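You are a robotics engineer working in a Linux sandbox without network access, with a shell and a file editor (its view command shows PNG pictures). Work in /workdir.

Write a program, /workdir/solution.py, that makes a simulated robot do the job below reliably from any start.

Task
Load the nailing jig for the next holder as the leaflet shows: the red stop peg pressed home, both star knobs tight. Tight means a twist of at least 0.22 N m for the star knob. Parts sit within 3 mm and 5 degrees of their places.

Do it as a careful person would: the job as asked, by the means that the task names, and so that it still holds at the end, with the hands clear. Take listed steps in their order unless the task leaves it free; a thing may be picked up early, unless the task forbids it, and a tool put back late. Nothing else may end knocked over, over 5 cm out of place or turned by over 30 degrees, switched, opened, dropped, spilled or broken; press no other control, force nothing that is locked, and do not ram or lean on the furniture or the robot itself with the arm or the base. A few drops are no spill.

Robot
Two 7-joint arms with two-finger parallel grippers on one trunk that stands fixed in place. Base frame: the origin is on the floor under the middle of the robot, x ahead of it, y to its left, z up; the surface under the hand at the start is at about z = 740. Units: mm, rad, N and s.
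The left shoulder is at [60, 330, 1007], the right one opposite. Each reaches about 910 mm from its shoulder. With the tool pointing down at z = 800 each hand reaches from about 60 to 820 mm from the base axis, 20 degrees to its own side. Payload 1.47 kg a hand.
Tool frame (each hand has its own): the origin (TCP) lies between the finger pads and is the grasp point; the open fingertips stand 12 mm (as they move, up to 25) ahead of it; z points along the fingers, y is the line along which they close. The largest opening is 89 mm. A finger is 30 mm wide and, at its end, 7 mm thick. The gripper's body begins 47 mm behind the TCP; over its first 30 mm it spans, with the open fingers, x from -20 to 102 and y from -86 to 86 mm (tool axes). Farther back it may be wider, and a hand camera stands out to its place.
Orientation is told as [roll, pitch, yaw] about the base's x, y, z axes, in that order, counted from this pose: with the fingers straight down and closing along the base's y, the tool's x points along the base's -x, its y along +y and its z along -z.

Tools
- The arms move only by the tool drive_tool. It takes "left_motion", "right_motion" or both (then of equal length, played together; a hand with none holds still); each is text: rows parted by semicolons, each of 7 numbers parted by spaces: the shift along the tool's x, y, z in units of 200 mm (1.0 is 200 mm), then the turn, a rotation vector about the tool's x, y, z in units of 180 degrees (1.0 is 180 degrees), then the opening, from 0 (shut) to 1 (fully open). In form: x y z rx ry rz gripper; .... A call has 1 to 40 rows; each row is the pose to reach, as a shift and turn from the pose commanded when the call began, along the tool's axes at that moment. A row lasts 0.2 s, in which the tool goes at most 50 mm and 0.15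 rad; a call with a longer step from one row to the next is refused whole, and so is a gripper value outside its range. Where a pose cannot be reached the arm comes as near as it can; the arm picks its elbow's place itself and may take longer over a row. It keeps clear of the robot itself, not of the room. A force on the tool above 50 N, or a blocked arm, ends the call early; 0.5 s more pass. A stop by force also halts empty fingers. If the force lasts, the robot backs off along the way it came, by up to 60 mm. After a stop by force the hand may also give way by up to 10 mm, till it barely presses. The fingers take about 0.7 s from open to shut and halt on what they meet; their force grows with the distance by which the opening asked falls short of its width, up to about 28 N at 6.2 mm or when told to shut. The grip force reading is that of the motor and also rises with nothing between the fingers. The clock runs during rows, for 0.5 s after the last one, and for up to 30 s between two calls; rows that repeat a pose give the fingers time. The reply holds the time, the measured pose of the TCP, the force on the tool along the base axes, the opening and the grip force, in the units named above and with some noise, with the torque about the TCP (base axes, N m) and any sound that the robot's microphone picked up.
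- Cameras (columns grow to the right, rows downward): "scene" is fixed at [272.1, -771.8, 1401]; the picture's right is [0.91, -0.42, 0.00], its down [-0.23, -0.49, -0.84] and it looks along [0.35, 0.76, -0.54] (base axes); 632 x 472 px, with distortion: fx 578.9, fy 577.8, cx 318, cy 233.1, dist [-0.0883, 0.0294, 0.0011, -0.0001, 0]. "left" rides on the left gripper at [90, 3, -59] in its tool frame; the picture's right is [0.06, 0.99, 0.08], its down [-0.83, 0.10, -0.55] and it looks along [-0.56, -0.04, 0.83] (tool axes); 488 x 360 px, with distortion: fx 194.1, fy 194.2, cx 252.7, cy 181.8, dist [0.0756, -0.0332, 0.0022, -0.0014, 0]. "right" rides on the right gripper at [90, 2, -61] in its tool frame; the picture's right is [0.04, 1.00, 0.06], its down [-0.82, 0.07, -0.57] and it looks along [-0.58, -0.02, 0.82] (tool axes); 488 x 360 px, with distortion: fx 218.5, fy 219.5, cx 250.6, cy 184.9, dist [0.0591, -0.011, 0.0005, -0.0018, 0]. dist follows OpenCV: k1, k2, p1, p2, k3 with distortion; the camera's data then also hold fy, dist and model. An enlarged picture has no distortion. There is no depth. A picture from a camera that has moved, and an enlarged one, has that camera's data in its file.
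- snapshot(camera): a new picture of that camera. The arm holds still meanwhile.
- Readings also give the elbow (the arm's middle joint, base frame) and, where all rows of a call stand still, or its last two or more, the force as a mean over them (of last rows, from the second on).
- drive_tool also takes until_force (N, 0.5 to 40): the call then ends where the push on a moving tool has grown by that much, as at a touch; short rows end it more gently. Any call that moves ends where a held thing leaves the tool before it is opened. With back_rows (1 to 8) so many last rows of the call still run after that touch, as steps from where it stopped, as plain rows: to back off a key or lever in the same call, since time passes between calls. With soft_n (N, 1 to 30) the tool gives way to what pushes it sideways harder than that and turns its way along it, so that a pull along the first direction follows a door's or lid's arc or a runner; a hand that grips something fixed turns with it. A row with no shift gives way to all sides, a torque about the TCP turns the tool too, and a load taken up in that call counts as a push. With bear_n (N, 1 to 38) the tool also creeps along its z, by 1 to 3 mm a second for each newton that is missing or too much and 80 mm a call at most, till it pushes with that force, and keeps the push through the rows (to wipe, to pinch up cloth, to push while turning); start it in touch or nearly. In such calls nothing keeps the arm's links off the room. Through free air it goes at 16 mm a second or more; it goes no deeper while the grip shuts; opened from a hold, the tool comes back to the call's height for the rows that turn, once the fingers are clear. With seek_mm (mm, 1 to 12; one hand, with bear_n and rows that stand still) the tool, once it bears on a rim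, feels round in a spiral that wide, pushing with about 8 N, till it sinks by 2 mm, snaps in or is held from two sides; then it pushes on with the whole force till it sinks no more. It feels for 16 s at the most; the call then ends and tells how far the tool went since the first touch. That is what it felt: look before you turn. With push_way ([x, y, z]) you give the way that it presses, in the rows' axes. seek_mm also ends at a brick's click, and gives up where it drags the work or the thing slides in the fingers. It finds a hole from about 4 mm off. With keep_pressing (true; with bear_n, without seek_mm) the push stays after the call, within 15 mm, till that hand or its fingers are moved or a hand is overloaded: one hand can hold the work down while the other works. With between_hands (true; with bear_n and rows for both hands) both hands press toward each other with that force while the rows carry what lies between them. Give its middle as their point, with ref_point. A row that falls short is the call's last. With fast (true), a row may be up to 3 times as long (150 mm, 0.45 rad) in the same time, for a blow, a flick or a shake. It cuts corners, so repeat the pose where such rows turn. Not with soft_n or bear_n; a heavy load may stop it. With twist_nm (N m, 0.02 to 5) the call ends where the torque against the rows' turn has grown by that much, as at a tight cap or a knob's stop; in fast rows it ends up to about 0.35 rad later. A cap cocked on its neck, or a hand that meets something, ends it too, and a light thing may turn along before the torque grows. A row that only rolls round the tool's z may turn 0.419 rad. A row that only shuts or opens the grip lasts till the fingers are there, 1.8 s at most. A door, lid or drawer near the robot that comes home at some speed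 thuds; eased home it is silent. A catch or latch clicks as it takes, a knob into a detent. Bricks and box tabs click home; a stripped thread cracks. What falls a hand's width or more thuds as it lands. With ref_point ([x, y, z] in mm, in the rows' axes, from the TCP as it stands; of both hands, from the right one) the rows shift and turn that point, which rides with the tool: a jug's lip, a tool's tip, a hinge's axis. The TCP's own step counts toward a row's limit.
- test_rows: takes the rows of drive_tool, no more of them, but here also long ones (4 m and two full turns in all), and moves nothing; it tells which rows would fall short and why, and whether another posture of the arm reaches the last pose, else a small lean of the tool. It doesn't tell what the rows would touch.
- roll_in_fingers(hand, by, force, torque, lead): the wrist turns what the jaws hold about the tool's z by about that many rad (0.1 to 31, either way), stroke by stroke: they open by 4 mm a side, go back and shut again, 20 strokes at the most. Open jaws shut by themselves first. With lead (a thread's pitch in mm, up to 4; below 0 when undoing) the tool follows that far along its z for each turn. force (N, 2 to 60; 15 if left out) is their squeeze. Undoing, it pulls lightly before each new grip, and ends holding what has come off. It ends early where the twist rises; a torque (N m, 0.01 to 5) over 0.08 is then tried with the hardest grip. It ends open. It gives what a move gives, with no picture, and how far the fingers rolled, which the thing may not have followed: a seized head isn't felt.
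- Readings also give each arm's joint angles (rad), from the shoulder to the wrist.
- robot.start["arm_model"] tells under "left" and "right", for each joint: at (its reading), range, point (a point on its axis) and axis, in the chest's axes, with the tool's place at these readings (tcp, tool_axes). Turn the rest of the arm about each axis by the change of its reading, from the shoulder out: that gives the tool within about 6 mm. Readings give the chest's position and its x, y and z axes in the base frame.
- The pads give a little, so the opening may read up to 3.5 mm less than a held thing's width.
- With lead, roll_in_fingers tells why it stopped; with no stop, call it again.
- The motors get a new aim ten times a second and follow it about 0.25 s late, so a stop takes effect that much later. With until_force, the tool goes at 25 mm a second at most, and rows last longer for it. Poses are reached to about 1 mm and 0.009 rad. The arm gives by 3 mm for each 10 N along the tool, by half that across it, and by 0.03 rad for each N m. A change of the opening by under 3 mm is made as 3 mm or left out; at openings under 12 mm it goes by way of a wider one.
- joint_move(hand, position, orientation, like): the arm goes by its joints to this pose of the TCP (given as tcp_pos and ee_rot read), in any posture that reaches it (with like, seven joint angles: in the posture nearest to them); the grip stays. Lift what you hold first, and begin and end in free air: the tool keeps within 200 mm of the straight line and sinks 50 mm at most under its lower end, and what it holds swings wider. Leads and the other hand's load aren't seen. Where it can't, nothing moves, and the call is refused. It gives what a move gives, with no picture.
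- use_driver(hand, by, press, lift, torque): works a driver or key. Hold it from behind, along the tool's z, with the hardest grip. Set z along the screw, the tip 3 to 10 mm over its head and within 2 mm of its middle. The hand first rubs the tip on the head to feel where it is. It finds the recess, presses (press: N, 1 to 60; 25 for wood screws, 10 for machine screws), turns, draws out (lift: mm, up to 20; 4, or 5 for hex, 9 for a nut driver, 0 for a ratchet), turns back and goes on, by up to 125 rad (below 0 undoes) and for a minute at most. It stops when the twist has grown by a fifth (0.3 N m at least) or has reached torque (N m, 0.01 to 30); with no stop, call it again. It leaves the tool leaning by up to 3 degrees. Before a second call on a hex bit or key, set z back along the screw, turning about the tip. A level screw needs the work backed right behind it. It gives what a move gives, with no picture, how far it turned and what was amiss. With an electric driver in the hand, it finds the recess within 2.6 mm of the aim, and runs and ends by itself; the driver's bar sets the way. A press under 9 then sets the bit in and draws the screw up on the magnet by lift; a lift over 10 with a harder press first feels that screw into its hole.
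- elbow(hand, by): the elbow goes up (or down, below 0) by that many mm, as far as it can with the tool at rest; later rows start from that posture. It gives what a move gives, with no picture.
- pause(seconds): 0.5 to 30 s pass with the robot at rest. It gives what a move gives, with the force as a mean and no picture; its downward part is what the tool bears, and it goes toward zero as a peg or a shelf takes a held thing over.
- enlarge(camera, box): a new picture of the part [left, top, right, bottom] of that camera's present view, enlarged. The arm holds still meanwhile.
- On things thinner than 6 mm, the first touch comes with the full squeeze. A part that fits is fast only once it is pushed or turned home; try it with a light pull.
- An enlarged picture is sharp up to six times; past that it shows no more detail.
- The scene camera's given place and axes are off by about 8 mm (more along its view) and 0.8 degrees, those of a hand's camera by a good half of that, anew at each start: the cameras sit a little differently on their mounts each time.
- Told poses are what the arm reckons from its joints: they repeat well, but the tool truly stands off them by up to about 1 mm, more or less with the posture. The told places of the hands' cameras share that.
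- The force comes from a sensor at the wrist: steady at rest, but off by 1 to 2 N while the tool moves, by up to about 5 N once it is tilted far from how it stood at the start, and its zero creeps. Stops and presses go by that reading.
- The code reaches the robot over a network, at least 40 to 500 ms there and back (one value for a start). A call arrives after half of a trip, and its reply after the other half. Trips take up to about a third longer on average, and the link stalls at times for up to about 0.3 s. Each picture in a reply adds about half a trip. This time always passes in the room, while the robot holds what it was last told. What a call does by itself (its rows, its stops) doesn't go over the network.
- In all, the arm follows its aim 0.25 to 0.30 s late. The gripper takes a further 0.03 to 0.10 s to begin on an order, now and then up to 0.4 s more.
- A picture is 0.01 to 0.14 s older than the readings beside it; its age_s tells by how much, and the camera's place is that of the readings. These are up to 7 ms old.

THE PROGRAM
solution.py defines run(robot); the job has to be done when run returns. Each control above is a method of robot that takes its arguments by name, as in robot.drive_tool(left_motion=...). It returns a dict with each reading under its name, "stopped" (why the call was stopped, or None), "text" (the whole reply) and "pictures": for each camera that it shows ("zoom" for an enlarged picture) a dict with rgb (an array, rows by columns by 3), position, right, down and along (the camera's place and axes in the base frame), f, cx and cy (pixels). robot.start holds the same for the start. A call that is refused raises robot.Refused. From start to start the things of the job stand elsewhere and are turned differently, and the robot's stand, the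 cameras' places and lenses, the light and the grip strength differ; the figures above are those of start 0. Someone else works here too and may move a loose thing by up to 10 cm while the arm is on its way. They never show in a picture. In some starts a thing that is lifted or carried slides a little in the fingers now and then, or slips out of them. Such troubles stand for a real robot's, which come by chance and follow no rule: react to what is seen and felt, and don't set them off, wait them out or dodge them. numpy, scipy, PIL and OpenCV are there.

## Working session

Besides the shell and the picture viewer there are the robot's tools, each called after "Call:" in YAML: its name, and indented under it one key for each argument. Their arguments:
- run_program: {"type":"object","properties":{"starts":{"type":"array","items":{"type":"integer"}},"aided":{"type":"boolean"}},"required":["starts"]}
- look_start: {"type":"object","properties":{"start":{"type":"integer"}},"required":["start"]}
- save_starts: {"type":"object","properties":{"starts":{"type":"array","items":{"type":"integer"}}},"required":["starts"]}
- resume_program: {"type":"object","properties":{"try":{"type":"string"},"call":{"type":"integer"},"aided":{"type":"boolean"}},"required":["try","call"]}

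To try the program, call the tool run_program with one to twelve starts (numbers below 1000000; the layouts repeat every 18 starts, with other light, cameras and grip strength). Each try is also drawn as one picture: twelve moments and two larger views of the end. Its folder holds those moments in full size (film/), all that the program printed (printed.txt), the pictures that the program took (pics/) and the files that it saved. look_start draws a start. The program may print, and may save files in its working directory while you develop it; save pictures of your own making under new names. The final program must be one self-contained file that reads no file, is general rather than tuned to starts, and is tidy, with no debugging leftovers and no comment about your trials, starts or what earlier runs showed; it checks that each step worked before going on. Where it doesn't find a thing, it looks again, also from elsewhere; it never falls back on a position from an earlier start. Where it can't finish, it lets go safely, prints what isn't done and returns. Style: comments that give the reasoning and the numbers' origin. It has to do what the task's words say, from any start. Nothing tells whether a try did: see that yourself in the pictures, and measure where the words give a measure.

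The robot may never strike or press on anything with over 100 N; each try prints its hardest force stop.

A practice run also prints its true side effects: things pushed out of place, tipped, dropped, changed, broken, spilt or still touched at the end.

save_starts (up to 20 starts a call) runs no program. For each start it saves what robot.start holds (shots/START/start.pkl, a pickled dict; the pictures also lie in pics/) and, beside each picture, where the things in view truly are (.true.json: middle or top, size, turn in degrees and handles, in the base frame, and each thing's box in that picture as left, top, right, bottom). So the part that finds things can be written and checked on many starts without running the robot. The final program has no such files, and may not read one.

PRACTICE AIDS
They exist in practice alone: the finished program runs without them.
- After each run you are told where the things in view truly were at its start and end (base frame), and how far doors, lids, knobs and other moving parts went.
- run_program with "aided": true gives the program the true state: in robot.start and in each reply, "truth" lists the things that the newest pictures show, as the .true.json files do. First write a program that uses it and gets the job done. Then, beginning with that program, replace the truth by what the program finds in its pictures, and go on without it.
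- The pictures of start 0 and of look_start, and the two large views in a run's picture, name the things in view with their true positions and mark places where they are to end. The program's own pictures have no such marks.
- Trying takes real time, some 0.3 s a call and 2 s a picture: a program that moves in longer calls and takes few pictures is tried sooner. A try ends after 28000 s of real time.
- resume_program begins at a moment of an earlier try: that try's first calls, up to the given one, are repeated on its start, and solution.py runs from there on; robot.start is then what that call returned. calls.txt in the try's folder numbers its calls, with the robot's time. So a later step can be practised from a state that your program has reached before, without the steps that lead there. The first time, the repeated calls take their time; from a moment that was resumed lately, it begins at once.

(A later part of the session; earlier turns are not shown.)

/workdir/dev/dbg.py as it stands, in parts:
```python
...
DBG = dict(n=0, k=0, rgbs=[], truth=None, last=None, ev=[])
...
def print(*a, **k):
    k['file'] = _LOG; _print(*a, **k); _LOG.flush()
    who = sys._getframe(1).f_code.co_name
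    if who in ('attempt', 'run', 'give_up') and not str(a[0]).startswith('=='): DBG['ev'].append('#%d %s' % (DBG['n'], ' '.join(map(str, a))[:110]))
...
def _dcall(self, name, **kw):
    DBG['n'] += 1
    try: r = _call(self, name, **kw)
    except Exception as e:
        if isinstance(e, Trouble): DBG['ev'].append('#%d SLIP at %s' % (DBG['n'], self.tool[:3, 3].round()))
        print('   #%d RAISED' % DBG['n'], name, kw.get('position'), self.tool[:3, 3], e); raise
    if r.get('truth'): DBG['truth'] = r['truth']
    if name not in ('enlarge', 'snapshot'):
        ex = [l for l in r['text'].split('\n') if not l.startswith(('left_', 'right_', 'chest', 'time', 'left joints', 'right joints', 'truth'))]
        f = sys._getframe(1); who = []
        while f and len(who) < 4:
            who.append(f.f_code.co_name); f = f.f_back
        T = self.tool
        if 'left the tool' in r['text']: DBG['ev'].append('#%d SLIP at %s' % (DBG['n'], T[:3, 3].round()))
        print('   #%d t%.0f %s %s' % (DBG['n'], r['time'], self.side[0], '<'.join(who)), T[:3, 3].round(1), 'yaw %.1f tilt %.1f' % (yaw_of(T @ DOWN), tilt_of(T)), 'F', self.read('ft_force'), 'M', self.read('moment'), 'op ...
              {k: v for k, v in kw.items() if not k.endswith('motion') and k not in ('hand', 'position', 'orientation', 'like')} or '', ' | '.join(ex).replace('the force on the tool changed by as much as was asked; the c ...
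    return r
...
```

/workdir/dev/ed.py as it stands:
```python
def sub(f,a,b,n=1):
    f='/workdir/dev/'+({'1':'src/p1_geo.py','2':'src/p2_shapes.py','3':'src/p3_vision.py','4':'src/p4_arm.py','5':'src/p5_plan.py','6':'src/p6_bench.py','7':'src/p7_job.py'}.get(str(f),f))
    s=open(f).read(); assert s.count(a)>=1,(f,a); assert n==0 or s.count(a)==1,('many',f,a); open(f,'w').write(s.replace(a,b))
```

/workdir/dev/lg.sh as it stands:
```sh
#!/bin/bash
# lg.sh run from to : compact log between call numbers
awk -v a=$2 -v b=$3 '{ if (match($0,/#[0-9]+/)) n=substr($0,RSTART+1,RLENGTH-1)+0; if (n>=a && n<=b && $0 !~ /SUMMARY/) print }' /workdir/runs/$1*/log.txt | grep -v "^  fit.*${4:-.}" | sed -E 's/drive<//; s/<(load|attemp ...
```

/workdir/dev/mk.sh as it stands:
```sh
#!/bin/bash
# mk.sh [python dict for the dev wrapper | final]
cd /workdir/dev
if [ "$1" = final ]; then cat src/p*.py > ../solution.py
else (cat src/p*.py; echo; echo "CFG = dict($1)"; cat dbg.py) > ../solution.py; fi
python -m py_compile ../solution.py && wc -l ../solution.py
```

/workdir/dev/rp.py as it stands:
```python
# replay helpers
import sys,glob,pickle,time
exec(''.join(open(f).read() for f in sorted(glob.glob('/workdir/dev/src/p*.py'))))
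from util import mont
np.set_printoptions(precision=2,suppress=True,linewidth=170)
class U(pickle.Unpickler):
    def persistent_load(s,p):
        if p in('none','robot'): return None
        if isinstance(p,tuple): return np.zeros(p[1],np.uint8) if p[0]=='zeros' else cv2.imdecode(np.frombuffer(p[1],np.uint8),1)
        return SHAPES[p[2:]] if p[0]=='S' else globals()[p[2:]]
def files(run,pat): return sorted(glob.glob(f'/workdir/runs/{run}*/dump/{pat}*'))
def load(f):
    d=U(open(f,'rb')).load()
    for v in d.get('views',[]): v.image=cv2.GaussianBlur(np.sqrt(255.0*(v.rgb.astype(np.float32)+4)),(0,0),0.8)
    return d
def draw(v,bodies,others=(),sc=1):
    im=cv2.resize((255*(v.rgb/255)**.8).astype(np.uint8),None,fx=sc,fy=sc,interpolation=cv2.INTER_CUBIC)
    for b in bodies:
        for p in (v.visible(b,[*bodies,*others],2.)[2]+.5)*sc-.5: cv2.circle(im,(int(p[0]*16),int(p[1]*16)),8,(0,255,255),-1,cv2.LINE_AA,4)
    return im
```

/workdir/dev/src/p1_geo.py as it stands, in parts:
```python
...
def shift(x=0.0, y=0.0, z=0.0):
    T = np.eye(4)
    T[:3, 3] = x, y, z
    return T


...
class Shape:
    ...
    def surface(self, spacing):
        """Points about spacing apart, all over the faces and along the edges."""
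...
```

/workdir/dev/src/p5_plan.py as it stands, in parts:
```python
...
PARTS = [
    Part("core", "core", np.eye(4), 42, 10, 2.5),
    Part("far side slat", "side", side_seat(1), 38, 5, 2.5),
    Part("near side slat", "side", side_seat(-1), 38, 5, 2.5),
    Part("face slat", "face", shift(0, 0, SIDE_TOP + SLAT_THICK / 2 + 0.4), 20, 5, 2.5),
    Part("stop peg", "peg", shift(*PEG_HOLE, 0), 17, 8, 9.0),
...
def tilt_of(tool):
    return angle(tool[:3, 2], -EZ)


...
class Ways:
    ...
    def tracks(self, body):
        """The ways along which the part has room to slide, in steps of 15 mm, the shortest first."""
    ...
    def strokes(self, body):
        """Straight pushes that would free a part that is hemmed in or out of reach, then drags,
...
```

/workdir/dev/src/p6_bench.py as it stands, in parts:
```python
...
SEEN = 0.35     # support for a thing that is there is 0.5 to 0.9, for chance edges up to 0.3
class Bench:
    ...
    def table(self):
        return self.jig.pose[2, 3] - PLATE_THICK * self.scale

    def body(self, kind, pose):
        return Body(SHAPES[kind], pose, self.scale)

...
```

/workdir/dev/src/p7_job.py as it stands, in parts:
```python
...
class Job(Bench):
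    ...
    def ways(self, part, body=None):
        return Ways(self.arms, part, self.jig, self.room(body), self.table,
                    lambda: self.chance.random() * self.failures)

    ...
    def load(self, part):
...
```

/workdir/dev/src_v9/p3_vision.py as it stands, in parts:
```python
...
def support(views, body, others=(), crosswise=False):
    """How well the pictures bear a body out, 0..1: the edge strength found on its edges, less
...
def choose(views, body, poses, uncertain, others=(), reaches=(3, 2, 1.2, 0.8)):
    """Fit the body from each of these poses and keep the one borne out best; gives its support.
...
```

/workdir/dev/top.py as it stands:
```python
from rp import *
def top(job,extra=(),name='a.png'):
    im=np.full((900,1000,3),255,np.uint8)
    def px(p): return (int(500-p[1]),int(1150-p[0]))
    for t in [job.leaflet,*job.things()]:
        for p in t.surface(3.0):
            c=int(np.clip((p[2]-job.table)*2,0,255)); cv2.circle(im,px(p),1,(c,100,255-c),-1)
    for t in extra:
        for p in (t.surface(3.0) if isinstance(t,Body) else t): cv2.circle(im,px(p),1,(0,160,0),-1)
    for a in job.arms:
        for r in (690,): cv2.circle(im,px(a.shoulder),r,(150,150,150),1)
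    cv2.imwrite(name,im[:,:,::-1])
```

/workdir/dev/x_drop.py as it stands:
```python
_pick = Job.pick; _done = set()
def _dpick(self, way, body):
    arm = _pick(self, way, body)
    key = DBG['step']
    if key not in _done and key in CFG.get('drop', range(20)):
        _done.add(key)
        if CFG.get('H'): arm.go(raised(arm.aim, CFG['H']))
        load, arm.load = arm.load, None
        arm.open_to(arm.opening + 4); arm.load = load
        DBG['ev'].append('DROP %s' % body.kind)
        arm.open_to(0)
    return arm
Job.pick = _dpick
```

```bash
cd /workdir/dev && python - <<'E'
from ed import sub
sub('dbg.py',"        if 'left the tool' in r['text']: DBG","        if 'leant' in r['text']: DBG['ev'].append('#%d LEANT' % DBG['n'])\n        if 'left the tool' in r['text']: DBG")
E
./mk.sh "resume='/workdir/runs/039_start81/ck3_173.pkl', until=4"
```

```text
2222 ../solution.py
```

Call:
resume_program:
  try: "039_start81"
  call: 173

```text
start 81: the program ran to its end; ended at 480 s after 136 calls; force stops 0; side effects: none; picture: runs/041_start81/film.png
truly, at the start (base frame, mm): side slat middle [653.0, 180.0, 776.0], turned -112.0 degrees; side slat middle [696.0, 161.0, 776.0], turned 68.0 degrees; tapered core middle [508.0, -288.0, 774.0], turned -95.0 degrees; face slat middle [611.0, 198.0, 795.0], turned 68.0 degrees; nail guide middle [657.0, -292.0, 758.0], turned -90.0 degrees; stop peg middle [511.0, 14.0, 803.0], turned 178.0 degrees; star knob middle [453.0, -52.0, 753.0], turned -105.0 degrees; star knob middle [422.0, -152.0, 753.0], turned -77.0 degrees; peg block middle [511.0, 14.0, 755.0], turned -107.0 degrees; slat stand middle [653.0, 179.0, 756.0], turned -112.0 degrees
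truly, at the end (base frame, mm): side slat middle [686.0, -64.0, 804.0], turned -100.0 degrees; side slat middle [779.0, 317.0, 748.0], turned 94.0 degrees; tapered core middle [647.0, -60.0, 792.0], turned -96.0 degrees; face slat middle [611.0, 198.0, 795.0], turned 68.0 degrees; nail guide middle [657.0, -292.0, 758.0], turned -90.0 degrees; stop peg middle [511.0, 14.0, 803.0], turned 178.0 degrees; star knob middle [453.0, -52.0, 753.0], turned -105.0 degrees; star knob middle [422.0, -152.0, 753.0], turned -77.0 degrees; slat stand middle [653.0, 179.0, 756.0], turned -112.0 degrees; peg block middle [511.0, 14.0, 755.0], turned -107.0 degrees
steps 3 calls 309 cpu 46 | #228 Could not seat the near side slat: no hand can get at it as it lies. | #246 Could not seat the near side slat: no hand can get at it as it lies. | #261 Could not seat the near side slat: no hand can get at it as it lies. | #276 Could not seat the near side slat: no hand can get at it as it lies. | #291 Could not seat the near side slat: no hand can get at it as it lies. | #306 Could not seat the near side slat: no hand can get at it as it lies. | #309 Not done: seat the near side slat; seat the face slat; seat the stop peg; press the stop peg home; seat the na
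```

```bash
cd /workdir/dev && ls ../runs/041_start81/ck*; W=200 ./lg.sh 041_start81 175 262 | grep -v "go<scour\|go<shove"; cat > t.py <<'E'
from top import *
job=U(open(sorted(glob.glob('/workdir/runs/041_start81/ck3_*'))[3],'rb')).load()[2]
b=job.missed['side']; top(job,[b])
job.loose.append(b)
w=job.ways(PARTS[2],b)
t=time.time()
print(b.pose, job.table, len(list(islice(w.tracks(b),200))))
for s in w.strokes(b):
    print(s and (s.arm.side,s.start,tilt_of(s.start),s.track,s.dragging),time.time()-t)
    if s: break
E
python t.py
```

```text
../runs/041_start81/ck3_173.pkl
../runs/041_start81/ck3_230.pkl
../runs/041_start81/ck3_248.pkl
../runs/041_start81/ck3_263.pkl
../runs/041_start81/ck3_278.pkl
../runs/041_start81/ck3_293.pkl
../runs/041_start81/ckE_309.pkl
 #175 t290 l swing<travel<visit<scour [699.3 156.3 954.5] yaw 15.6 tilt 0.1 F [0.5 -0.2 0.1] op 0.0 
 #186 t300 l swing<travel<visit<scour [712.3 202.3 954.2] yaw 19.7 tilt 0.2 F [0.9 0.5 0.3] op 0.0 
 see #198 is_there side 0.43 at [751.6 147.7 748.9] yaw -106.9 moved [-2.31 0.02 1.26] [-1.96 -0.59 -179.73] 
 #199 t312 l swing<travel<visit<scour [677.8 86.9 954.5] yaw 9.3 tilt 0.2 F [0.5 0.1 0.1] op 0.0 
 see #209 scour side 0.57 at [752.5 150.2 747.6] yaw 66.6 moved [752.47 150.15 747.58] [0.13 0.2 66.63] 
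 see #211 is_there side 0.74 at [752.1 150.3 748.2] yaw 66.6 moved [-0.02 -0.39 0.62] [-0.45 0.19 179.93] 
 WAY straight None cpu 0.1
 WAY roundabout None cpu 0.3
 #212 t342 l swing<travel<visit<shove [730.3 111.9 905.4] yaw -60.5 tilt 11.9 F [-0.2 0.2 -0.2] op 0.0 
 #213 t343 l open_to<shove<fetch [730.2 111.9 905.5] yaw -60.5 tilt 11.9 F [-0.2 0.2 -0.4] op 0.0 
 #215 t352 l feel<shove<fetch [729.9 111.5 778.2] yaw -60.5 tilt 11.8 F [0. 0.2 0.2] op 0.0 uf2 r18 TOUCH
Could not seat the near side slat: no hand can get at it as it lies.
 #229 t372 l recover<run [769. 274.4 833.7] yaw -60.6 tilt 12.1 F [-0.1 0.2 -0.4] op 0.0 {'seconds': 1.5} 
 #230 t375 l go<recover [758.7 278.5 881.8] yaw -60.6 tilt 12.1 F [-0.2 0.3 -0.4] op 0.0 uf10 
== step 3 seat the near side slat call #230 cpu 25
 #231 t376 l go<travel<visit [758.7 277.9 905.2] yaw -60.6 tilt 12.1 F [0. 0.3 -0.5] op 0.0 
 #232 t378 l go<travel<visit [757.3 262.4 904.4] yaw -60.6 tilt 12.1 F [-0.1 0.1 -0.2] op 0.0 
 #233 t384 l swing<travel<visit<scour [708.7 191.2 953.4] yaw 20.1 tilt 0.3 F [0.7 -0.1 0.3] op 0.0 
 #234 t386 l go<travel<visit [710.1 206.6 953.4] yaw 20.1 tilt 0.3 F [0.7 -0.3 0.4] op 0.0 uf8 
 see #244 scour side 0.65 at [784.8 319. 745.1] yaw 90.5 moved [784.8 318.95 745.14] [126.43 127.55 1.52] 
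 see #246 is_there side 0.77 at [784.7 319.5 744.6] yaw 90.6 moved [-0.51 0.07 0.51] [-0.8 -2.22 179.88] 
 WAY straight None cpu 0.1
 WAY roundabout None cpu 0.1
Could not seat the near side slat: no hand can get at it as it lies.
 #247 t400 l recover<run [720.7 179. 953.3] yaw 20.2 tilt 0.3 F [0.5 -0.1 0.2] op 0.0 {'seconds': 1.5} 
 #248 t402 l go<recover [720.7 179.4 1003.4] yaw 20.2 tilt 0.3 F [0.5 -0.1 0.4] op 0.0 uf10 
== step 3 seat the near side slat call #248 cpu 30
 #249 t405 l swing<travel<visit<scour [710.5 206.6 953.1] yaw 20.1 tilt 0.2 F [0.8 -0.2 0.5] op 0.0 
 see #259 scour side 0.64 at [784.8 319.1 745.] yaw 90.5 moved [784.78 319.1 744.97] [-0.53 -1.1 90.48] 
 see #261 is_there side 0.78 at [784.8 319.3 744.7] yaw 90.6 moved [-0.24 0.02 -0.25] [-0.84 2.17 -179.88] 
 WAY straight None cpu 0.1
 WAY roundabout None cpu 0.1
Could not seat the near side slat: no hand can get at it as it lies.
 #262 t418 l recover<run [720.6 178.6 953.4] yaw 19.7 tilt 0.3 F [0.6 0. 0.3] op 0.0 {'seconds': 1.5} 
[[ -0.01   1.     0.02 784.81]
 [  1.     0.01   0.01 319.34]
 [  0.01   0.02  -1.   744.72]
 [  0.     0.     0.     1.  ]] 743.5901518292014 0
```

```bash
cd /workdir/dev && python - <<'E'
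from ed import sub
sub(6,'''        return (choose(views, body, poses, body.play, others) > SEEN + 0.1
                and support(views, body, others, crosswise=True) > SEEN - 0.07
                and body.surface(3.0)[:, 2].min() > self.table - 6)
''','''        score, ends = choose(views, body, poses, body.play, others), support(views, body, others, crosswise=True)
        # One view leaves its distance open by some mm, but it cannot lie in the table.
        sunk, ray = self.table - body.surface(3.0)[:, 2].min(), (views[0].camera - body.pose)[:3, 3]
        body.pose = shift(*ray * max(sunk, 0.0) / ray[2]) @ body.pose
        return score > SEEN + 0.1 and ends > SEEN - 0.07 and sunk < 6
''')
E
./mk.sh "resume='/workdir/runs/039_start81/ck3_173.pkl', until=4"
```

```text
2224 ../solution.py
```

Call:
resume_program:
  try: "039_start81"
  call: 173

```text
start 81: the program ran to its end; ended at 470 s after 102 calls; force stops 0; side effects: none; picture: runs/042_start81/film.png
truly, at the start (base frame, mm): side slat middle [653.0, 180.0, 776.0], turned -112.0 degrees; side slat middle [696.0, 161.0, 776.0], turned 68.0 degrees; tapered core middle [508.0, -288.0, 774.0], turned -95.0 degrees; face slat middle [611.0, 198.0, 795.0], turned 68.0 degrees; nail guide middle [657.0, -292.0, 758.0], turned -90.0 degrees; stop peg middle [511.0, 14.0, 803.0], turned 178.0 degrees; star knob middle [453.0, -52.0, 753.0], turned -105.0 degrees; star knob middle [422.0, -152.0, 753.0], turned -77.0 degrees; peg block middle [511.0, 14.0, 755.0], turned -107.0 degrees; slat stand middle [653.0, 179.0, 756.0], turned -112.0 degrees
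truly, at the end (base frame, mm): side slat middle [686.0, -64.0, 804.0], turned -100.0 degrees; side slat middle [610.0, -56.0, 804.0], turned -91.0 degrees; tapered core middle [647.0, -60.0, 792.0], turned -96.0 degrees; face slat middle [609.0, 197.0, 795.0], turned 69.0 degrees; nail guide middle [657.0, -292.0, 758.0], turned -90.0 degrees; stop peg middle [511.0, 14.0, 803.0], turned 178.0 degrees; star knob middle [453.0, -52.0, 753.0], turned -105.0 degrees; star knob middle [422.0, -152.0, 753.0], turned -77.0 degrees; peg block middle [511.0, 14.0, 755.0], turned -107.0 degrees; slat stand middle [651.0, 180.0, 756.0], turned -111.0 degrees; leaflet middle [918.0, -34.0, 886.0], turned -91.0 degrees
steps 4 calls 275 cpu 40 | #204 Could not seat the near side slat: no hand can get at it as it lies.
```

```bash
cd /workdir/dev && ./mk.sh "extra=open('/workdir/dev/x_drop.py').read(), drop=[3,4], H=80, until=5"
```

```text
2224 ../solution.py
```

Call:
run_program:
  starts: [82,83,84,85,86,87,88,89,90,91,92,93]

```text
start 82: the program ran to its end; ended at 629 s after 370 calls; force stops 0; side effects: none; picture: runs/043_start82/film.png
truly, at the start (base frame, mm): side slat middle [610.0, 314.0, 772.0], turned -70.0 degrees; side slat middle [570.0, 299.0, 772.0], turned -70.0 degrees; tapered core middle [570.0, -253.0, 770.0], turned -66.0 degrees; face slat middle [650.0, 327.0, 789.0], turned -70.0 degrees; nail guide middle [756.0, -203.0, 756.0], turned -91.0 degrees; stop peg middle [486.0, 87.0, 797.0], turned 111.0 degrees; star knob middle [483.0, -18.0, 750.0], turned -104.0 degrees; star knob middle [548.0, -29.0, 750.0], turned -52.0 degrees; peg block middle [486.0, 87.0, 753.0], turned -60.0 degrees; slat stand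 middle [610.0, 313.0, 754.0], turned -70.0 degrees
truly, at the end (base frame, mm): side slat middle [617.0, 31.0, 798.0], turned -83.0 degrees; side slat middle [689.0, 33.0, 798.0], turned -93.0 degrees; tapered core middle [653.0, 31.0, 787.0], turned -88.0 degrees; face slat middle [654.0, 32.0, 833.0], turned -88.0 degrees; nail guide middle [756.0, -203.0, 756.0], turned -91.0 degrees; stop peg middle [486.0, 87.0, 797.0], turned 111.0 degrees; star knob middle [483.0, -18.0, 750.0], turned -104.0 degrees; star knob middle [548.0, -29.0, 750.0], turned -52.0 degrees; peg block middle [486.0, 87.0, 753.0], turned -60.0 degrees; leaflet middle [893.0, 112.0, 874.0], turned -90.0 degrees; slat stand middle [608.0, 313.0, 754.0], turned -69.0 degrees
steps 5 calls 370 cpu 144 | DROP side | #135 SLIP at [613. 310. 931.] | #135 Could not seat the near side slat: it has slipped out of the fingers. | DROP face | #236 SLIP at [635. 368. 958.] | #236 Could not seat the face slat: it has slipped out of the fingers. | #290 Could not seat the face slat: it has slid too far for the grip that the other hand meant to take.

start 83: the program ran to its end; ended at 978 s after 728 calls; force stops 0; side effects: none; picture: runs/043_start83/film.png
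truly, at the start (base frame, mm): side slat middle [596.0, 242.0, 767.0], turned 62.0 degrees; side slat middle [522.0, 283.0, 767.0], turned -118.0 degrees; tapered core middle [529.0, -230.0, 764.0], turned -102.0 degrees; face slat middle [559.0, 263.0, 783.0], turned 62.0 degrees; nail guide middle [707.0, -275.0, 750.0], turned -79.0 degrees; stop peg middle [460.0, 16.0, 790.0], turned 80.0 degrees; star knob middle [481.0, -39.0, 745.0], turned -71.0 degrees; star knob middle [449.0, -111.0, 745.0], turned -84.0 degrees; peg block middle [460.0, 16.0, 747.0], turned -84.0 degrees; slat stand middle [559.0, 263.0, 748.0], turned -118.0 degrees
truly, at the end (base frame, mm): side slat middle [625.0, -12.0, 801.0], turned -87.0 degrees; side slat middle [695.0, -15.0, 792.0], turned -96.0 degrees; tapered core middle [660.0, -14.0, 781.0], turned -92.0 degrees; face slat middle [660.0, -14.0, 826.0], turned -91.0 degrees; nail guide middle [707.0, -275.0, 750.0], turned -79.0 degrees; stop peg middle [460.0, 16.0, 790.0], turned 80.0 degrees; star knob middle [481.0, -39.0, 745.0], turned -71.0 degrees; star knob middle [449.0, -111.0, 745.0], turned -84.0 degrees; peg block middle [460.0, 16.0, 747.0], turned -84.0 degrees; leaflet middle [933.0, -23.0, 872.0], turned -86.0 degrees; slat stand middle [559.0, 263.0, 748.0], turned -118.0 degrees
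steps 5 calls 728 cpu 237 | #59 Could not seat the core: it is no longer where it was. | DROP side | #151 SLIP at [599. 246. 924.] | #151 Could not seat the near side slat: it has slipped out of the fingers. | DROP face | #250 SLIP at [538. 222. 951.] | #250 Could not seat the face slat: it has slipped out of the fingers. | #538 Could not seat the face slat: no hand can get at it as it lies.

start 84: the program ran to its end; ended at 569 s after 334 calls; force stops 0; side effects: none; picture: runs/043_start84/film.png
truly, at the start (base frame, mm): side slat middle [609.0, 243.0, 765.0], turned -81.0 degrees; side slat middle [651.0, 249.0, 765.0], turned -81.0 degrees; tapered core middle [550.0, -304.0, 762.0], turned -54.0 degrees; face slat middle [566.0, 235.0, 782.0], turned -81.0 degrees; nail guide middle [708.0, -322.0, 748.0], turned -97.0 degrees; stop peg middle [477.0, 54.0, 789.0], turned -121.0 degrees; star knob middle [577.0, -185.0, 743.0], turned -121.0 degrees; star knob middle [480.0, -125.0, 743.0], turned -86.0 degrees; peg block middle [477.0, 54.0, 745.0], turned -89.0 degrees
truly, at the end (base frame, mm): side slat middle [711.0, 219.0, 738.0], turned -89.0 degrees; side slat middle [687.0, -44.0, 791.0], turned -99.0 degrees; tapered core middle [651.0, -40.0, 780.0], turned -94.0 degrees; face slat middle [562.0, 233.0, 782.0], turned -80.0 degrees; nail guide middle [708.0, -322.0, 748.0], turned -97.0 degrees; stop peg middle [477.0, 54.0, 789.0], turned -121.0 degrees; star knob middle [577.0, -185.0, 743.0], turned -121.0 degrees; star knob middle [480.0, -125.0, 743.0], turned -86.0 degrees; slat stand middle [604.0, 242.0, 746.0], turned -80.0 degrees; peg block middle [477.0, 54.0, 745.0], turned -89.0 degrees
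steps 3 calls 334 cpu 113 | DROP side | #136 SLIP at [609. 238. 916.] | #136 Could not seat the near side slat: it has slipped out of the fingers. | #175 SLIP at [650. 228. 931.] | #175 Could not seat the near side slat: it has slipped out of the fingers. | #208 Could not seat the near side slat: no hand can get at it as it lies. | #230 Could not seat the near side slat: no hand can get at it as it lies. | #246 Could not seat the near side slat: no hand can get at it as it lies. | #268 Could not seat the near side slat: no hand can get at it as it lies. | #305 Could not seat the near side slat: no hand can get at it as it lies. | #330 Could not seat the near side slat: no hand can get at it as it lies. | #334 Not done: seat the near side slat; seat the face slat; seat the stop peg; press the stop peg home; seat the na

start 85: the program ran to its end; ended at 832 s after 482 calls; force stops 0; side effects: none; picture: runs/043_start85/film.png
truly, at the start (base frame, mm): side slat middle [644.0, 223.0, 777.0], turned -68.0 degrees; side slat middle [688.0, 240.0, 777.0], turned 112.0 degrees; tapered core middle [469.0, -276.0, 774.0], turned -111.0 degrees; face slat middle [602.0, 206.0, 795.0], turned 112.0 degrees; nail guide middle [671.0, -345.0, 759.0], turned -98.0 degrees; stop peg middle [508.0, 59.0, 803.0], turned -37.0 degrees; star knob middle [502.0, -56.0, 753.0], turned -105.0 degrees; star knob middle [467.0, -168.0, 753.0], turned -108.0 degrees; peg block middle [508.0, 59.0, 756.0], turned -96.0 degrees; slat stand middle [645.0, 223.0, 757.0], turned -68.0 degrees
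truly, at the end (base frame, mm): side slat middle [701.0, -72.0, 805.0], turned -101.0 degrees; side slat middle [625.0, -64.0, 805.0], turned -92.0 degrees; tapered core middle [663.0, -68.0, 793.0], turned -96.0 degrees; face slat middle [663.0, -69.0, 842.0], turned -97.0 degrees; nail guide middle [671.0, -345.0, 759.0], turned -98.0 degrees; stop peg middle [508.0, 59.0, 803.0], turned -37.0 degrees; star knob middle [502.0, -56.0, 753.0], turned -105.0 degrees; star knob middle [467.0, -168.0, 753.0], turned -108.0 degrees; leaflet middle [894.0, -57.0, 870.0], turned -89.0 degrees; peg block middle [508.0, 59.0, 756.0], turned -96.0 degrees; slat stand middle [641.0, 221.0, 757.0], turned -68.0 degrees
steps 5 calls 482 cpu 233 | #108 Could not seat the far side slat: it has slid too far for the grip that the other hand meant to take. | #163 SLIP at [686. 244. 846.] | #163 Could not seat the near side slat: it has slipped out of the fingers. | DROP side | #220 SLIP at [686. 242. 932.] | #220 Could not seat the near side slat: it has slipped out of the fingers. | #253 Could not seat the near side slat: no hand can get at it as it lies. | #276 Could not seat the near side slat: no hand can get at it as it lies. | #302 Could not seat the near side slat: no hand can get at it as it lies. | DROP face | #390 SLIP at [614. 163. 967.] | #390 Could not seat the face slat: it has slipped out of the fingers.

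start 86: the program ran to its end; ended at 539 s after 305 calls; force stops 0; side effects: none; picture: runs/043_start86/film.png
truly, at the start (base frame, mm): side slat middle [657.0, 327.0, 779.0], turned 92.0 degrees; side slat middle [570.0, 326.0, 779.0], turned -88.0 degrees; tapered core middle [597.0, -177.0, 777.0], turned -82.0 degrees; face slat middle [613.0, 327.0, 796.0], turned 92.0 degrees; nail guide middle [760.0, -233.0, 762.0], turned -116.0 degrees; stop peg middle [532.0, 145.0, 804.0], turned -40.0 degrees; star knob middle [517.0, -16.0, 757.0], turned -78.0 degrees; star knob middle [484.0, -111.0, 757.0], turned -98.0 degrees; peg block middle [532.0, 145.0, 760.0], turned -43.0 degrees; slat stand middle [613.0, 327.0, 761.0], turned -88.0 degrees
truly, at the end (base frame, mm): side slat middle [711.0, 56.0, 806.0], turned -91.0 degrees; side slat middle [638.0, 51.0, 806.0], turned -81.0 degrees; tapered core middle [674.0, 53.0, 794.0], turned -86.0 degrees; face slat middle [674.0, 54.0, 841.0], turned -86.0 degrees; nail guide middle [760.0, -233.0, 762.0], turned -116.0 degrees; stop peg middle [532.0, 145.0, 804.0], turned -40.0 degrees; star knob middle [517.0, -16.0, 757.0], turned -78.0 degrees; star knob middle [484.0, -111.0, 757.0], turned -98.0 degrees; peg block middle [532.0, 145.0, 760.0], turned -43.0 degrees; leaflet middle [934.0, 162.0, 885.0], turned -89.0 degrees; slat stand middle [609.0, 327.0, 761.0], turned -90.0 degrees
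steps 5 calls 305 cpu 100 | DROP side | #137 SLIP at [566. 349. 934.] | #137 Could not seat the near side slat: it has slipped out of the fingers. | DROP face | #245 SLIP at [609. 283. 966.] | #245 Could not seat the face slat: it has slipped out of the fingers.

start 87: the program ran to its end; ended at 530 s after 325 calls; force stops 0; side effects: none; picture: runs/043_start87/film.png
truly, at the start (base frame, mm): side slat middle [682.0, 247.0, 778.0], turned -111.0 degrees; side slat middle [604.0, 278.0, 778.0], turned -111.0 degrees; tapered core middle [526.0, -290.0, 776.0], turned -93.0 degrees; face slat middle [642.0, 261.0, 795.0], turned -111.0 degrees; nail guide middle [703.0, -281.0, 762.0], turned -59.0 degrees; stop peg middle [482.0, 89.0, 802.0], turned 84.0 degrees; star knob middle [500.0, -30.0, 757.0], turned -133.0 degrees; star knob middle [483.0, -99.0, 757.0], turned -98.0 degrees; peg block middle [482.0, 89.0, 759.0], turned -103.0 degrees
truly, at the end (base frame, mm): side slat middle [706.0, -32.0, 804.0], turned -97.0 degrees; side slat middle [637.0, -29.0, 804.0], turned -88.0 degrees; tapered core middle [672.0, -31.0, 793.0], turned -92.0 degrees; face slat middle [671.0, -31.0, 838.0], turned -92.0 degrees; nail guide middle [703.0, -281.0, 762.0], turned -59.0 degrees; stop peg middle [482.0, 89.0, 802.0], turned 84.0 degrees; star knob middle [500.0, -30.0, 757.0], turned -133.0 degrees; star knob middle [483.0, -99.0, 757.0], turned -98.0 degrees; peg block middle [482.0, 89.0, 759.0], turned -103.0 degrees; leaflet middle [944.0, 20.0, 892.0], turned -99.0 degrees; slat stand middle [642.0, 262.0, 760.0], turned -111.0 degrees
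steps 5 calls 325 cpu 128 | DROP side | #136 SLIP at [602. 273. 936.] | #136 Could not seat the near side slat: it has slipped out of the fingers. | DROP face | #242 SLIP at [658. 304. 963.] | #242 Could not seat the face slat: it has slipped out of the fingers.

start 88: the program ran to its end; ended at 636 s after 408 calls; force stops 0; side effects: none; picture: runs/043_start88/film.png
truly, at the start (base frame, mm): side slat middle [701.0, 253.0, 771.0], turned -118.0 degrees; side slat middle [663.0, 273.0, 771.0], turned -118.0 degrees; tapered core middle [577.0, -196.0, 769.0], turned -90.0 degrees; face slat middle [737.0, 232.0, 788.0], turned -118.0 degrees; nail guide middle [743.0, -204.0, 755.0], turned -88.0 degrees; stop peg middle [552.0, 141.0, 795.0], turned 79.0 degrees; star knob middle [533.0, 3.0, 750.0], turned -93.0 degrees; star knob middle [507.0, -108.0, 750.0], turned -124.0 degrees; peg block middle [552.0, 141.0, 752.0], turned -49.0 degrees
truly, at the end (base frame, mm): side slat middle [651.0, 7.0, 797.0], turned -85.0 degrees; side slat middle [722.0, 8.0, 797.0], turned -94.0 degrees; tapered core middle [687.0, 7.0, 786.0], turned -89.0 degrees; face slat middle [687.0, 7.0, 832.0], turned -89.0 degrees; nail guide middle [743.0, -204.0, 755.0], turned -88.0 degrees; stop peg middle [552.0, 141.0, 795.0], turned 79.0 degrees; star knob middle [533.0, 3.0, 750.0], turned -93.0 degrees; star knob middle [507.0, -108.0, 750.0], turned -124.0 degrees; peg block middle [552.0, 141.0, 752.0], turned -49.0 degrees; leaflet middle [966.0, -8.0, 883.0], turned -98.0 degrees; slat stand middle [699.0, 253.0, 753.0], turned -118.0 degrees
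steps 5 calls 408 cpu 168 | #105 Could not seat the far side slat: it has slid too far to be seated in the way that was meant. | #111 Could not seat the far side slat: as it was held it could not be seated. | DROP side | #179 SLIP at [698. 249. 929.] | #179 Could not seat the near side slat: it has slipped out of the fingers. | #217 Could not seat the near side slat: no hand can get at it as it lies. | DROP face | #318 SLIP at [755. 271. 933.] | #318 Could not seat the face slat: it has slipped out of the fingers.

start 89: the program ran to its end; ended at 671 s after 259 calls; force stops 0; side effects: none; picture: runs/043_start89/film.png
truly, at the start (base frame, mm): side slat middle [748.0, 257.0, 771.0], turned 75.0 degrees; side slat middle [704.0, 268.0, 771.0], turned 75.0 degrees; tapered core middle [563.0, -223.0, 769.0], turned -87.0 degrees; face slat middle [661.0, 279.0, 789.0], turned -105.0 degrees; nail guide middle [730.0, -235.0, 754.0], turned -67.0 degrees; stop peg middle [531.0, 65.0, 797.0], turned -44.0 degrees; star knob middle [507.0, 8.0, 748.0], turned -118.0 degrees; star knob middle [492.0, -73.0, 748.0], turned -142.0 degrees; peg block middle [531.0, 65.0, 751.0], turned -96.0 degrees
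truly, at the end (base frame, mm): side slat middle [855.0, 242.0, 743.0], turned 76.0 degrees; side slat middle [710.0, 3.0, 799.0], turned -95.0 degrees; tapered core middle [672.0, 3.0, 787.0], turned -90.0 degrees; face slat middle [660.0, 280.0, 789.0], turned -105.0 degrees; nail guide middle [730.0, -235.0, 754.0], turned -67.0 degrees; stop peg middle [531.0, 65.0, 797.0], turned -44.0 degrees; star knob middle [507.0, 8.0, 748.0], turned -118.0 degrees; star knob middle [492.0, -73.0, 748.0], turned -142.0 degrees; peg block middle [531.0, 65.0, 751.0], turned -96.0 degrees; slat stand middle [704.0, 269.0, 752.0], turned -105.0 degrees
steps 3 calls 259 cpu 894 | DROP side | #140 SLIP at [748. 259. 924.] | #140 Could not seat the near side slat: it has slipped out of the fingers. | #165 Could not seat the near side slat: no hand can get at it as it lies. | #181 Could not seat the near side slat: no hand can get at it as it lies. | #196 Could not seat the near side slat: no hand can get at it as it lies. | #211 Could not seat the near side slat: no hand can get at it as it lies. | #226 Could not seat the near side slat: no hand can get at it as it lies. | #241 Could not seat the near side slat: no hand can get at it as it lies. | #256 Could not seat the near side slat: no hand can get at it as it lies. | #259 Not done: seat the near side slat; seat the face slat; seat the stop peg; press the stop peg home; seat the na

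start 90: the program ran to its end; ended at 667 s after 399 calls; force stops 0; side effects: none; picture: runs/043_start90/film.png
truly, at the start (base frame, mm): side slat middle [616.0, 279.0, 772.0], turned -78.0 degrees; side slat middle [572.0, 270.0, 772.0], turned -78.0 degrees; tapered core middle [560.0, -251.0, 769.0], turned -83.0 degrees; face slat middle [661.0, 287.0, 790.0], turned -78.0 degrees; nail guide middle [689.0, -293.0, 754.0], turned -99.0 degrees; stop peg middle [476.0, 114.0, 797.0], turned 86.0 degrees; star knob middle [465.0, 6.0, 748.0], turned -91.0 degrees; star knob middle [467.0, -121.0, 748.0], turned -114.0 degrees; peg block middle [476.0, 114.0, 751.0], turned -60.0 degrees; slat stand middle [616.0, 279.0, 752.0], turned -78.0 degrees
truly, at the end (base frame, mm): side slat middle [614.0, -2.0, 809.0], turned -87.0 degrees; side slat middle [691.0, -5.0, 799.0], turned -96.0 degrees; tapered core middle [653.0, -4.0, 787.0], turned -92.0 degrees; face slat middle [653.0, -5.0, 836.0], turned -92.0 degrees; nail guide middle [689.0, -293.0, 754.0], turned -99.0 degrees; stop peg middle [476.0, 114.0, 797.0], turned 86.0 degrees; star knob middle [465.0, 6.0, 748.0], turned -91.0 degrees; star knob middle [467.0, -121.0, 748.0], turned -114.0 degrees; leaflet middle [900.0, -38.0, 880.0], turned -96.0 degrees; peg block middle [476.0, 114.0, 751.0], turned -60.0 degrees; slat stand middle [614.0, 278.0, 752.0], turned -77.0 degrees
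steps 5 calls 399 cpu 142 | #59 Could not seat the core: it is no longer where it was. | DROP side | #151 SLIP at [617. 273. 934.] | #151 Could not seat the near side slat: it has slipped out of the fingers. | DROP face | #265 SLIP at [653. 308. 956.] | #265 Could not seat the face slat: it has slipped out of the fingers. | #348 Could not seat the face slat: it has slid too far to be seated in the way that was meant.

start 91: the program ran to its end; ended at 659 s after 379 calls; force stops 0; side effects: none; picture: runs/043_start91/film.png
truly, at the start (base frame, mm): side slat middle [597.0, 304.0, 772.0], turned -70.0 degrees; side slat middle [638.0, 318.0, 772.0], turned 110.0 degrees; tapered core middle [535.0, -209.0, 769.0], turned -56.0 degrees; face slat middle [556.0, 289.0, 789.0], turned 110.0 degrees; nail guide middle [708.0, -209.0, 755.0], turned -99.0 degrees; stop peg middle [509.0, 168.0, 796.0], turned -156.0 degrees; star knob middle [491.0, -23.0, 750.0], turned -94.0 degrees; star knob middle [506.0, -111.0, 750.0], turned -90.0 degrees; peg block middle [509.0, 168.0, 752.0], turned -61.0 degrees
truly, at the end (base frame, mm): side slat middle [634.0, 30.0, 807.0], turned -84.0 degrees; side slat middle [708.0, 30.0, 798.0], turned -94.0 degrees; tapered core middle [672.0, 30.0, 787.0], turned -89.0 degrees; face slat middle [671.0, 29.0, 833.0], turned -89.0 degrees; nail guide middle [708.0, -209.0, 755.0], turned -99.0 degrees; stop peg middle [507.0, 166.0, 796.0], turned -162.0 degrees; star knob middle [491.0, -23.0, 750.0], turned -94.0 degrees; star knob middle [506.0, -111.0, 750.0], turned -90.0 degrees; peg block middle [507.0, 167.0, 752.0], turned -61.0 degrees; leaflet middle [952.0, 6.0, 878.0], turned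 -103.0 degrees; slat stand middle [596.0, 303.0, 753.0], turned -70.0 degrees
steps 5 calls 379 cpu 127 | #63 SLIP at [ 536. -210.  839.] | #63 Could not seat the core: it has slipped out of the fingers. | #91 SLIP at [ 535. -210.  844.] | #91 Could not seat the core: it has slipped out of the fingers. | DROP side | #193 SLIP at [596. 301. 928.] | #193 Could not seat the near side slat: it has slipped out of the fingers. | DROP face | #319 SLIP at [570. 246. 958.] | #319 Could not seat the face slat: it has slipped out of the fingers.

start 92: the program ran to its end; ended at 676 s after 389 calls; force stops 0; side effects: none; picture: runs/043_start92/film.png
truly, at the start (base frame, mm): side slat middle [583.0, 296.0, 774.0], turned -87.0 degrees; side slat middle [539.0, 294.0, 774.0], turned -87.0 degrees; tapered core middle [518.0, -234.0, 771.0], turned -81.0 degrees; face slat middle [628.0, 297.0, 791.0], turned -87.0 degrees; nail guide middle [727.0, -285.0, 756.0], turned -84.0 degrees; stop peg middle [482.0, 123.0, 799.0], turned -17.0 degrees; star knob middle [482.0, -19.0, 751.0], turned -91.0 degrees; star knob middle [604.0, -230.0, 751.0], turned -105.0 degrees; peg block middle [482.0, 123.0, 753.0], turned -126.0 degrees; slat stand middle [583.0, 295.0, 754.0], turned -87.0 degrees
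truly, at the end (base frame, mm): side slat middle [620.0, 11.0, 810.0], turned -85.0 degrees; side slat middle [694.0, 11.0, 801.0], turned -94.0 degrees; tapered core middle [657.0, 10.0, 789.0], turned -90.0 degrees; face slat middle [658.0, 10.0, 837.0], turned -90.0 degrees; nail guide middle [727.0, -285.0, 756.0], turned -84.0 degrees; stop peg middle [482.0, 123.0, 799.0], turned -17.0 degrees; star knob middle [482.0, -19.0, 751.0], turned -91.0 degrees; star knob middle [604.0, -230.0, 751.0], turned -105.0 degrees; peg block middle [482.0, 123.0, 753.0], turned -126.0 degrees; leaflet middle [934.0, 7.0, 885.0], turned -88.0 degrees; slat stand middle [575.0, 295.0, 754.0], turned -86.0 degrees
steps 5 calls 389 cpu 162 | DROP side | #136 SLIP at [582. 291. 932.] | #136 Could not seat the near side slat: it has slipped out of the fingers. | #230 Could not seat the face slat: it is no longer where it was. | DROP face | #258 SLIP at [619. 317. 954.] | #258 Could not seat the face slat: it has slipped out of the fingers. | #329 Could not seat the face slat: it has slid too far to be seated in the way that was meant. | #331 SLIP at [ 510. -214.  890.] | #331 Could not seat the face slat: it has slipped out of the fingers.

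start 93: the program ran to its end; ended at 849 s after 387 calls; force stops 0; side effects: none; picture: runs/043_start93/film.png
truly, at the start (base frame, mm): side slat middle [676.0, 308.0, 765.0], turned 84.0 degrees; side slat middle [590.0, 319.0, 765.0], turned -96.0 degrees; tapered core middle [480.0, -187.0, 763.0], turned -73.0 degrees; face slat middle [633.0, 314.0, 783.0], turned 84.0 degrees; nail guide middle [719.0, -225.0, 749.0], turned -78.0 degrees; stop peg middle [533.0, 88.0, 790.0], turned -179.0 degrees; star knob middle [440.0, -23.0, 743.0], turned -46.0 degrees; star knob middle [597.0, -178.0, 743.0], turned -61.0 degrees; peg block middle [533.0, 88.0, 746.0], turned -55.0 degrees
truly, at the end (base frame, mm): side slat middle [620.0, 25.0, 792.0], turned -84.0 degrees; side slat middle [693.0, 26.0, 792.0], turned -93.0 degrees; tapered core middle [657.0, 25.0, 780.0], turned -89.0 degrees; face slat middle [656.0, 25.0, 827.0], turned -89.0 degrees; nail guide middle [719.0, -225.0, 749.0], turned -78.0 degrees; stop peg middle [533.0, 88.0, 790.0], turned -179.0 degrees; star knob middle [440.0, -23.0, 743.0], turned -46.0 degrees; star knob middle [597.0, -178.0, 743.0], turned -61.0 degrees; peg block middle [533.0, 88.0, 746.0], turned -55.0 degrees; leaflet middle [900.0, -10.0, 860.0], turned -89.0 degrees; slat stand middle [630.0, 314.0, 747.0], turned -96.0 degrees
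steps 5 calls 387 cpu 151 | DROP side | #135 SLIP at [677. 312. 917.] | #135 Could not seat the near side slat: it has slipped out of the fingers. | #168 Could not seat the near side slat: no hand can get at it as it lies. | #191 Could not seat the near side slat: no hand can get at it as it lies. | #214 Could not seat the near side slat: no hand can get at it as it lies. | DROP face | #305 SLIP at [626. 268. 951.] | #305 Could not seat the face slat: it has slipped out of the fingers. | #342 Could not seat the face slat: no hand can get at it as it lies.
```

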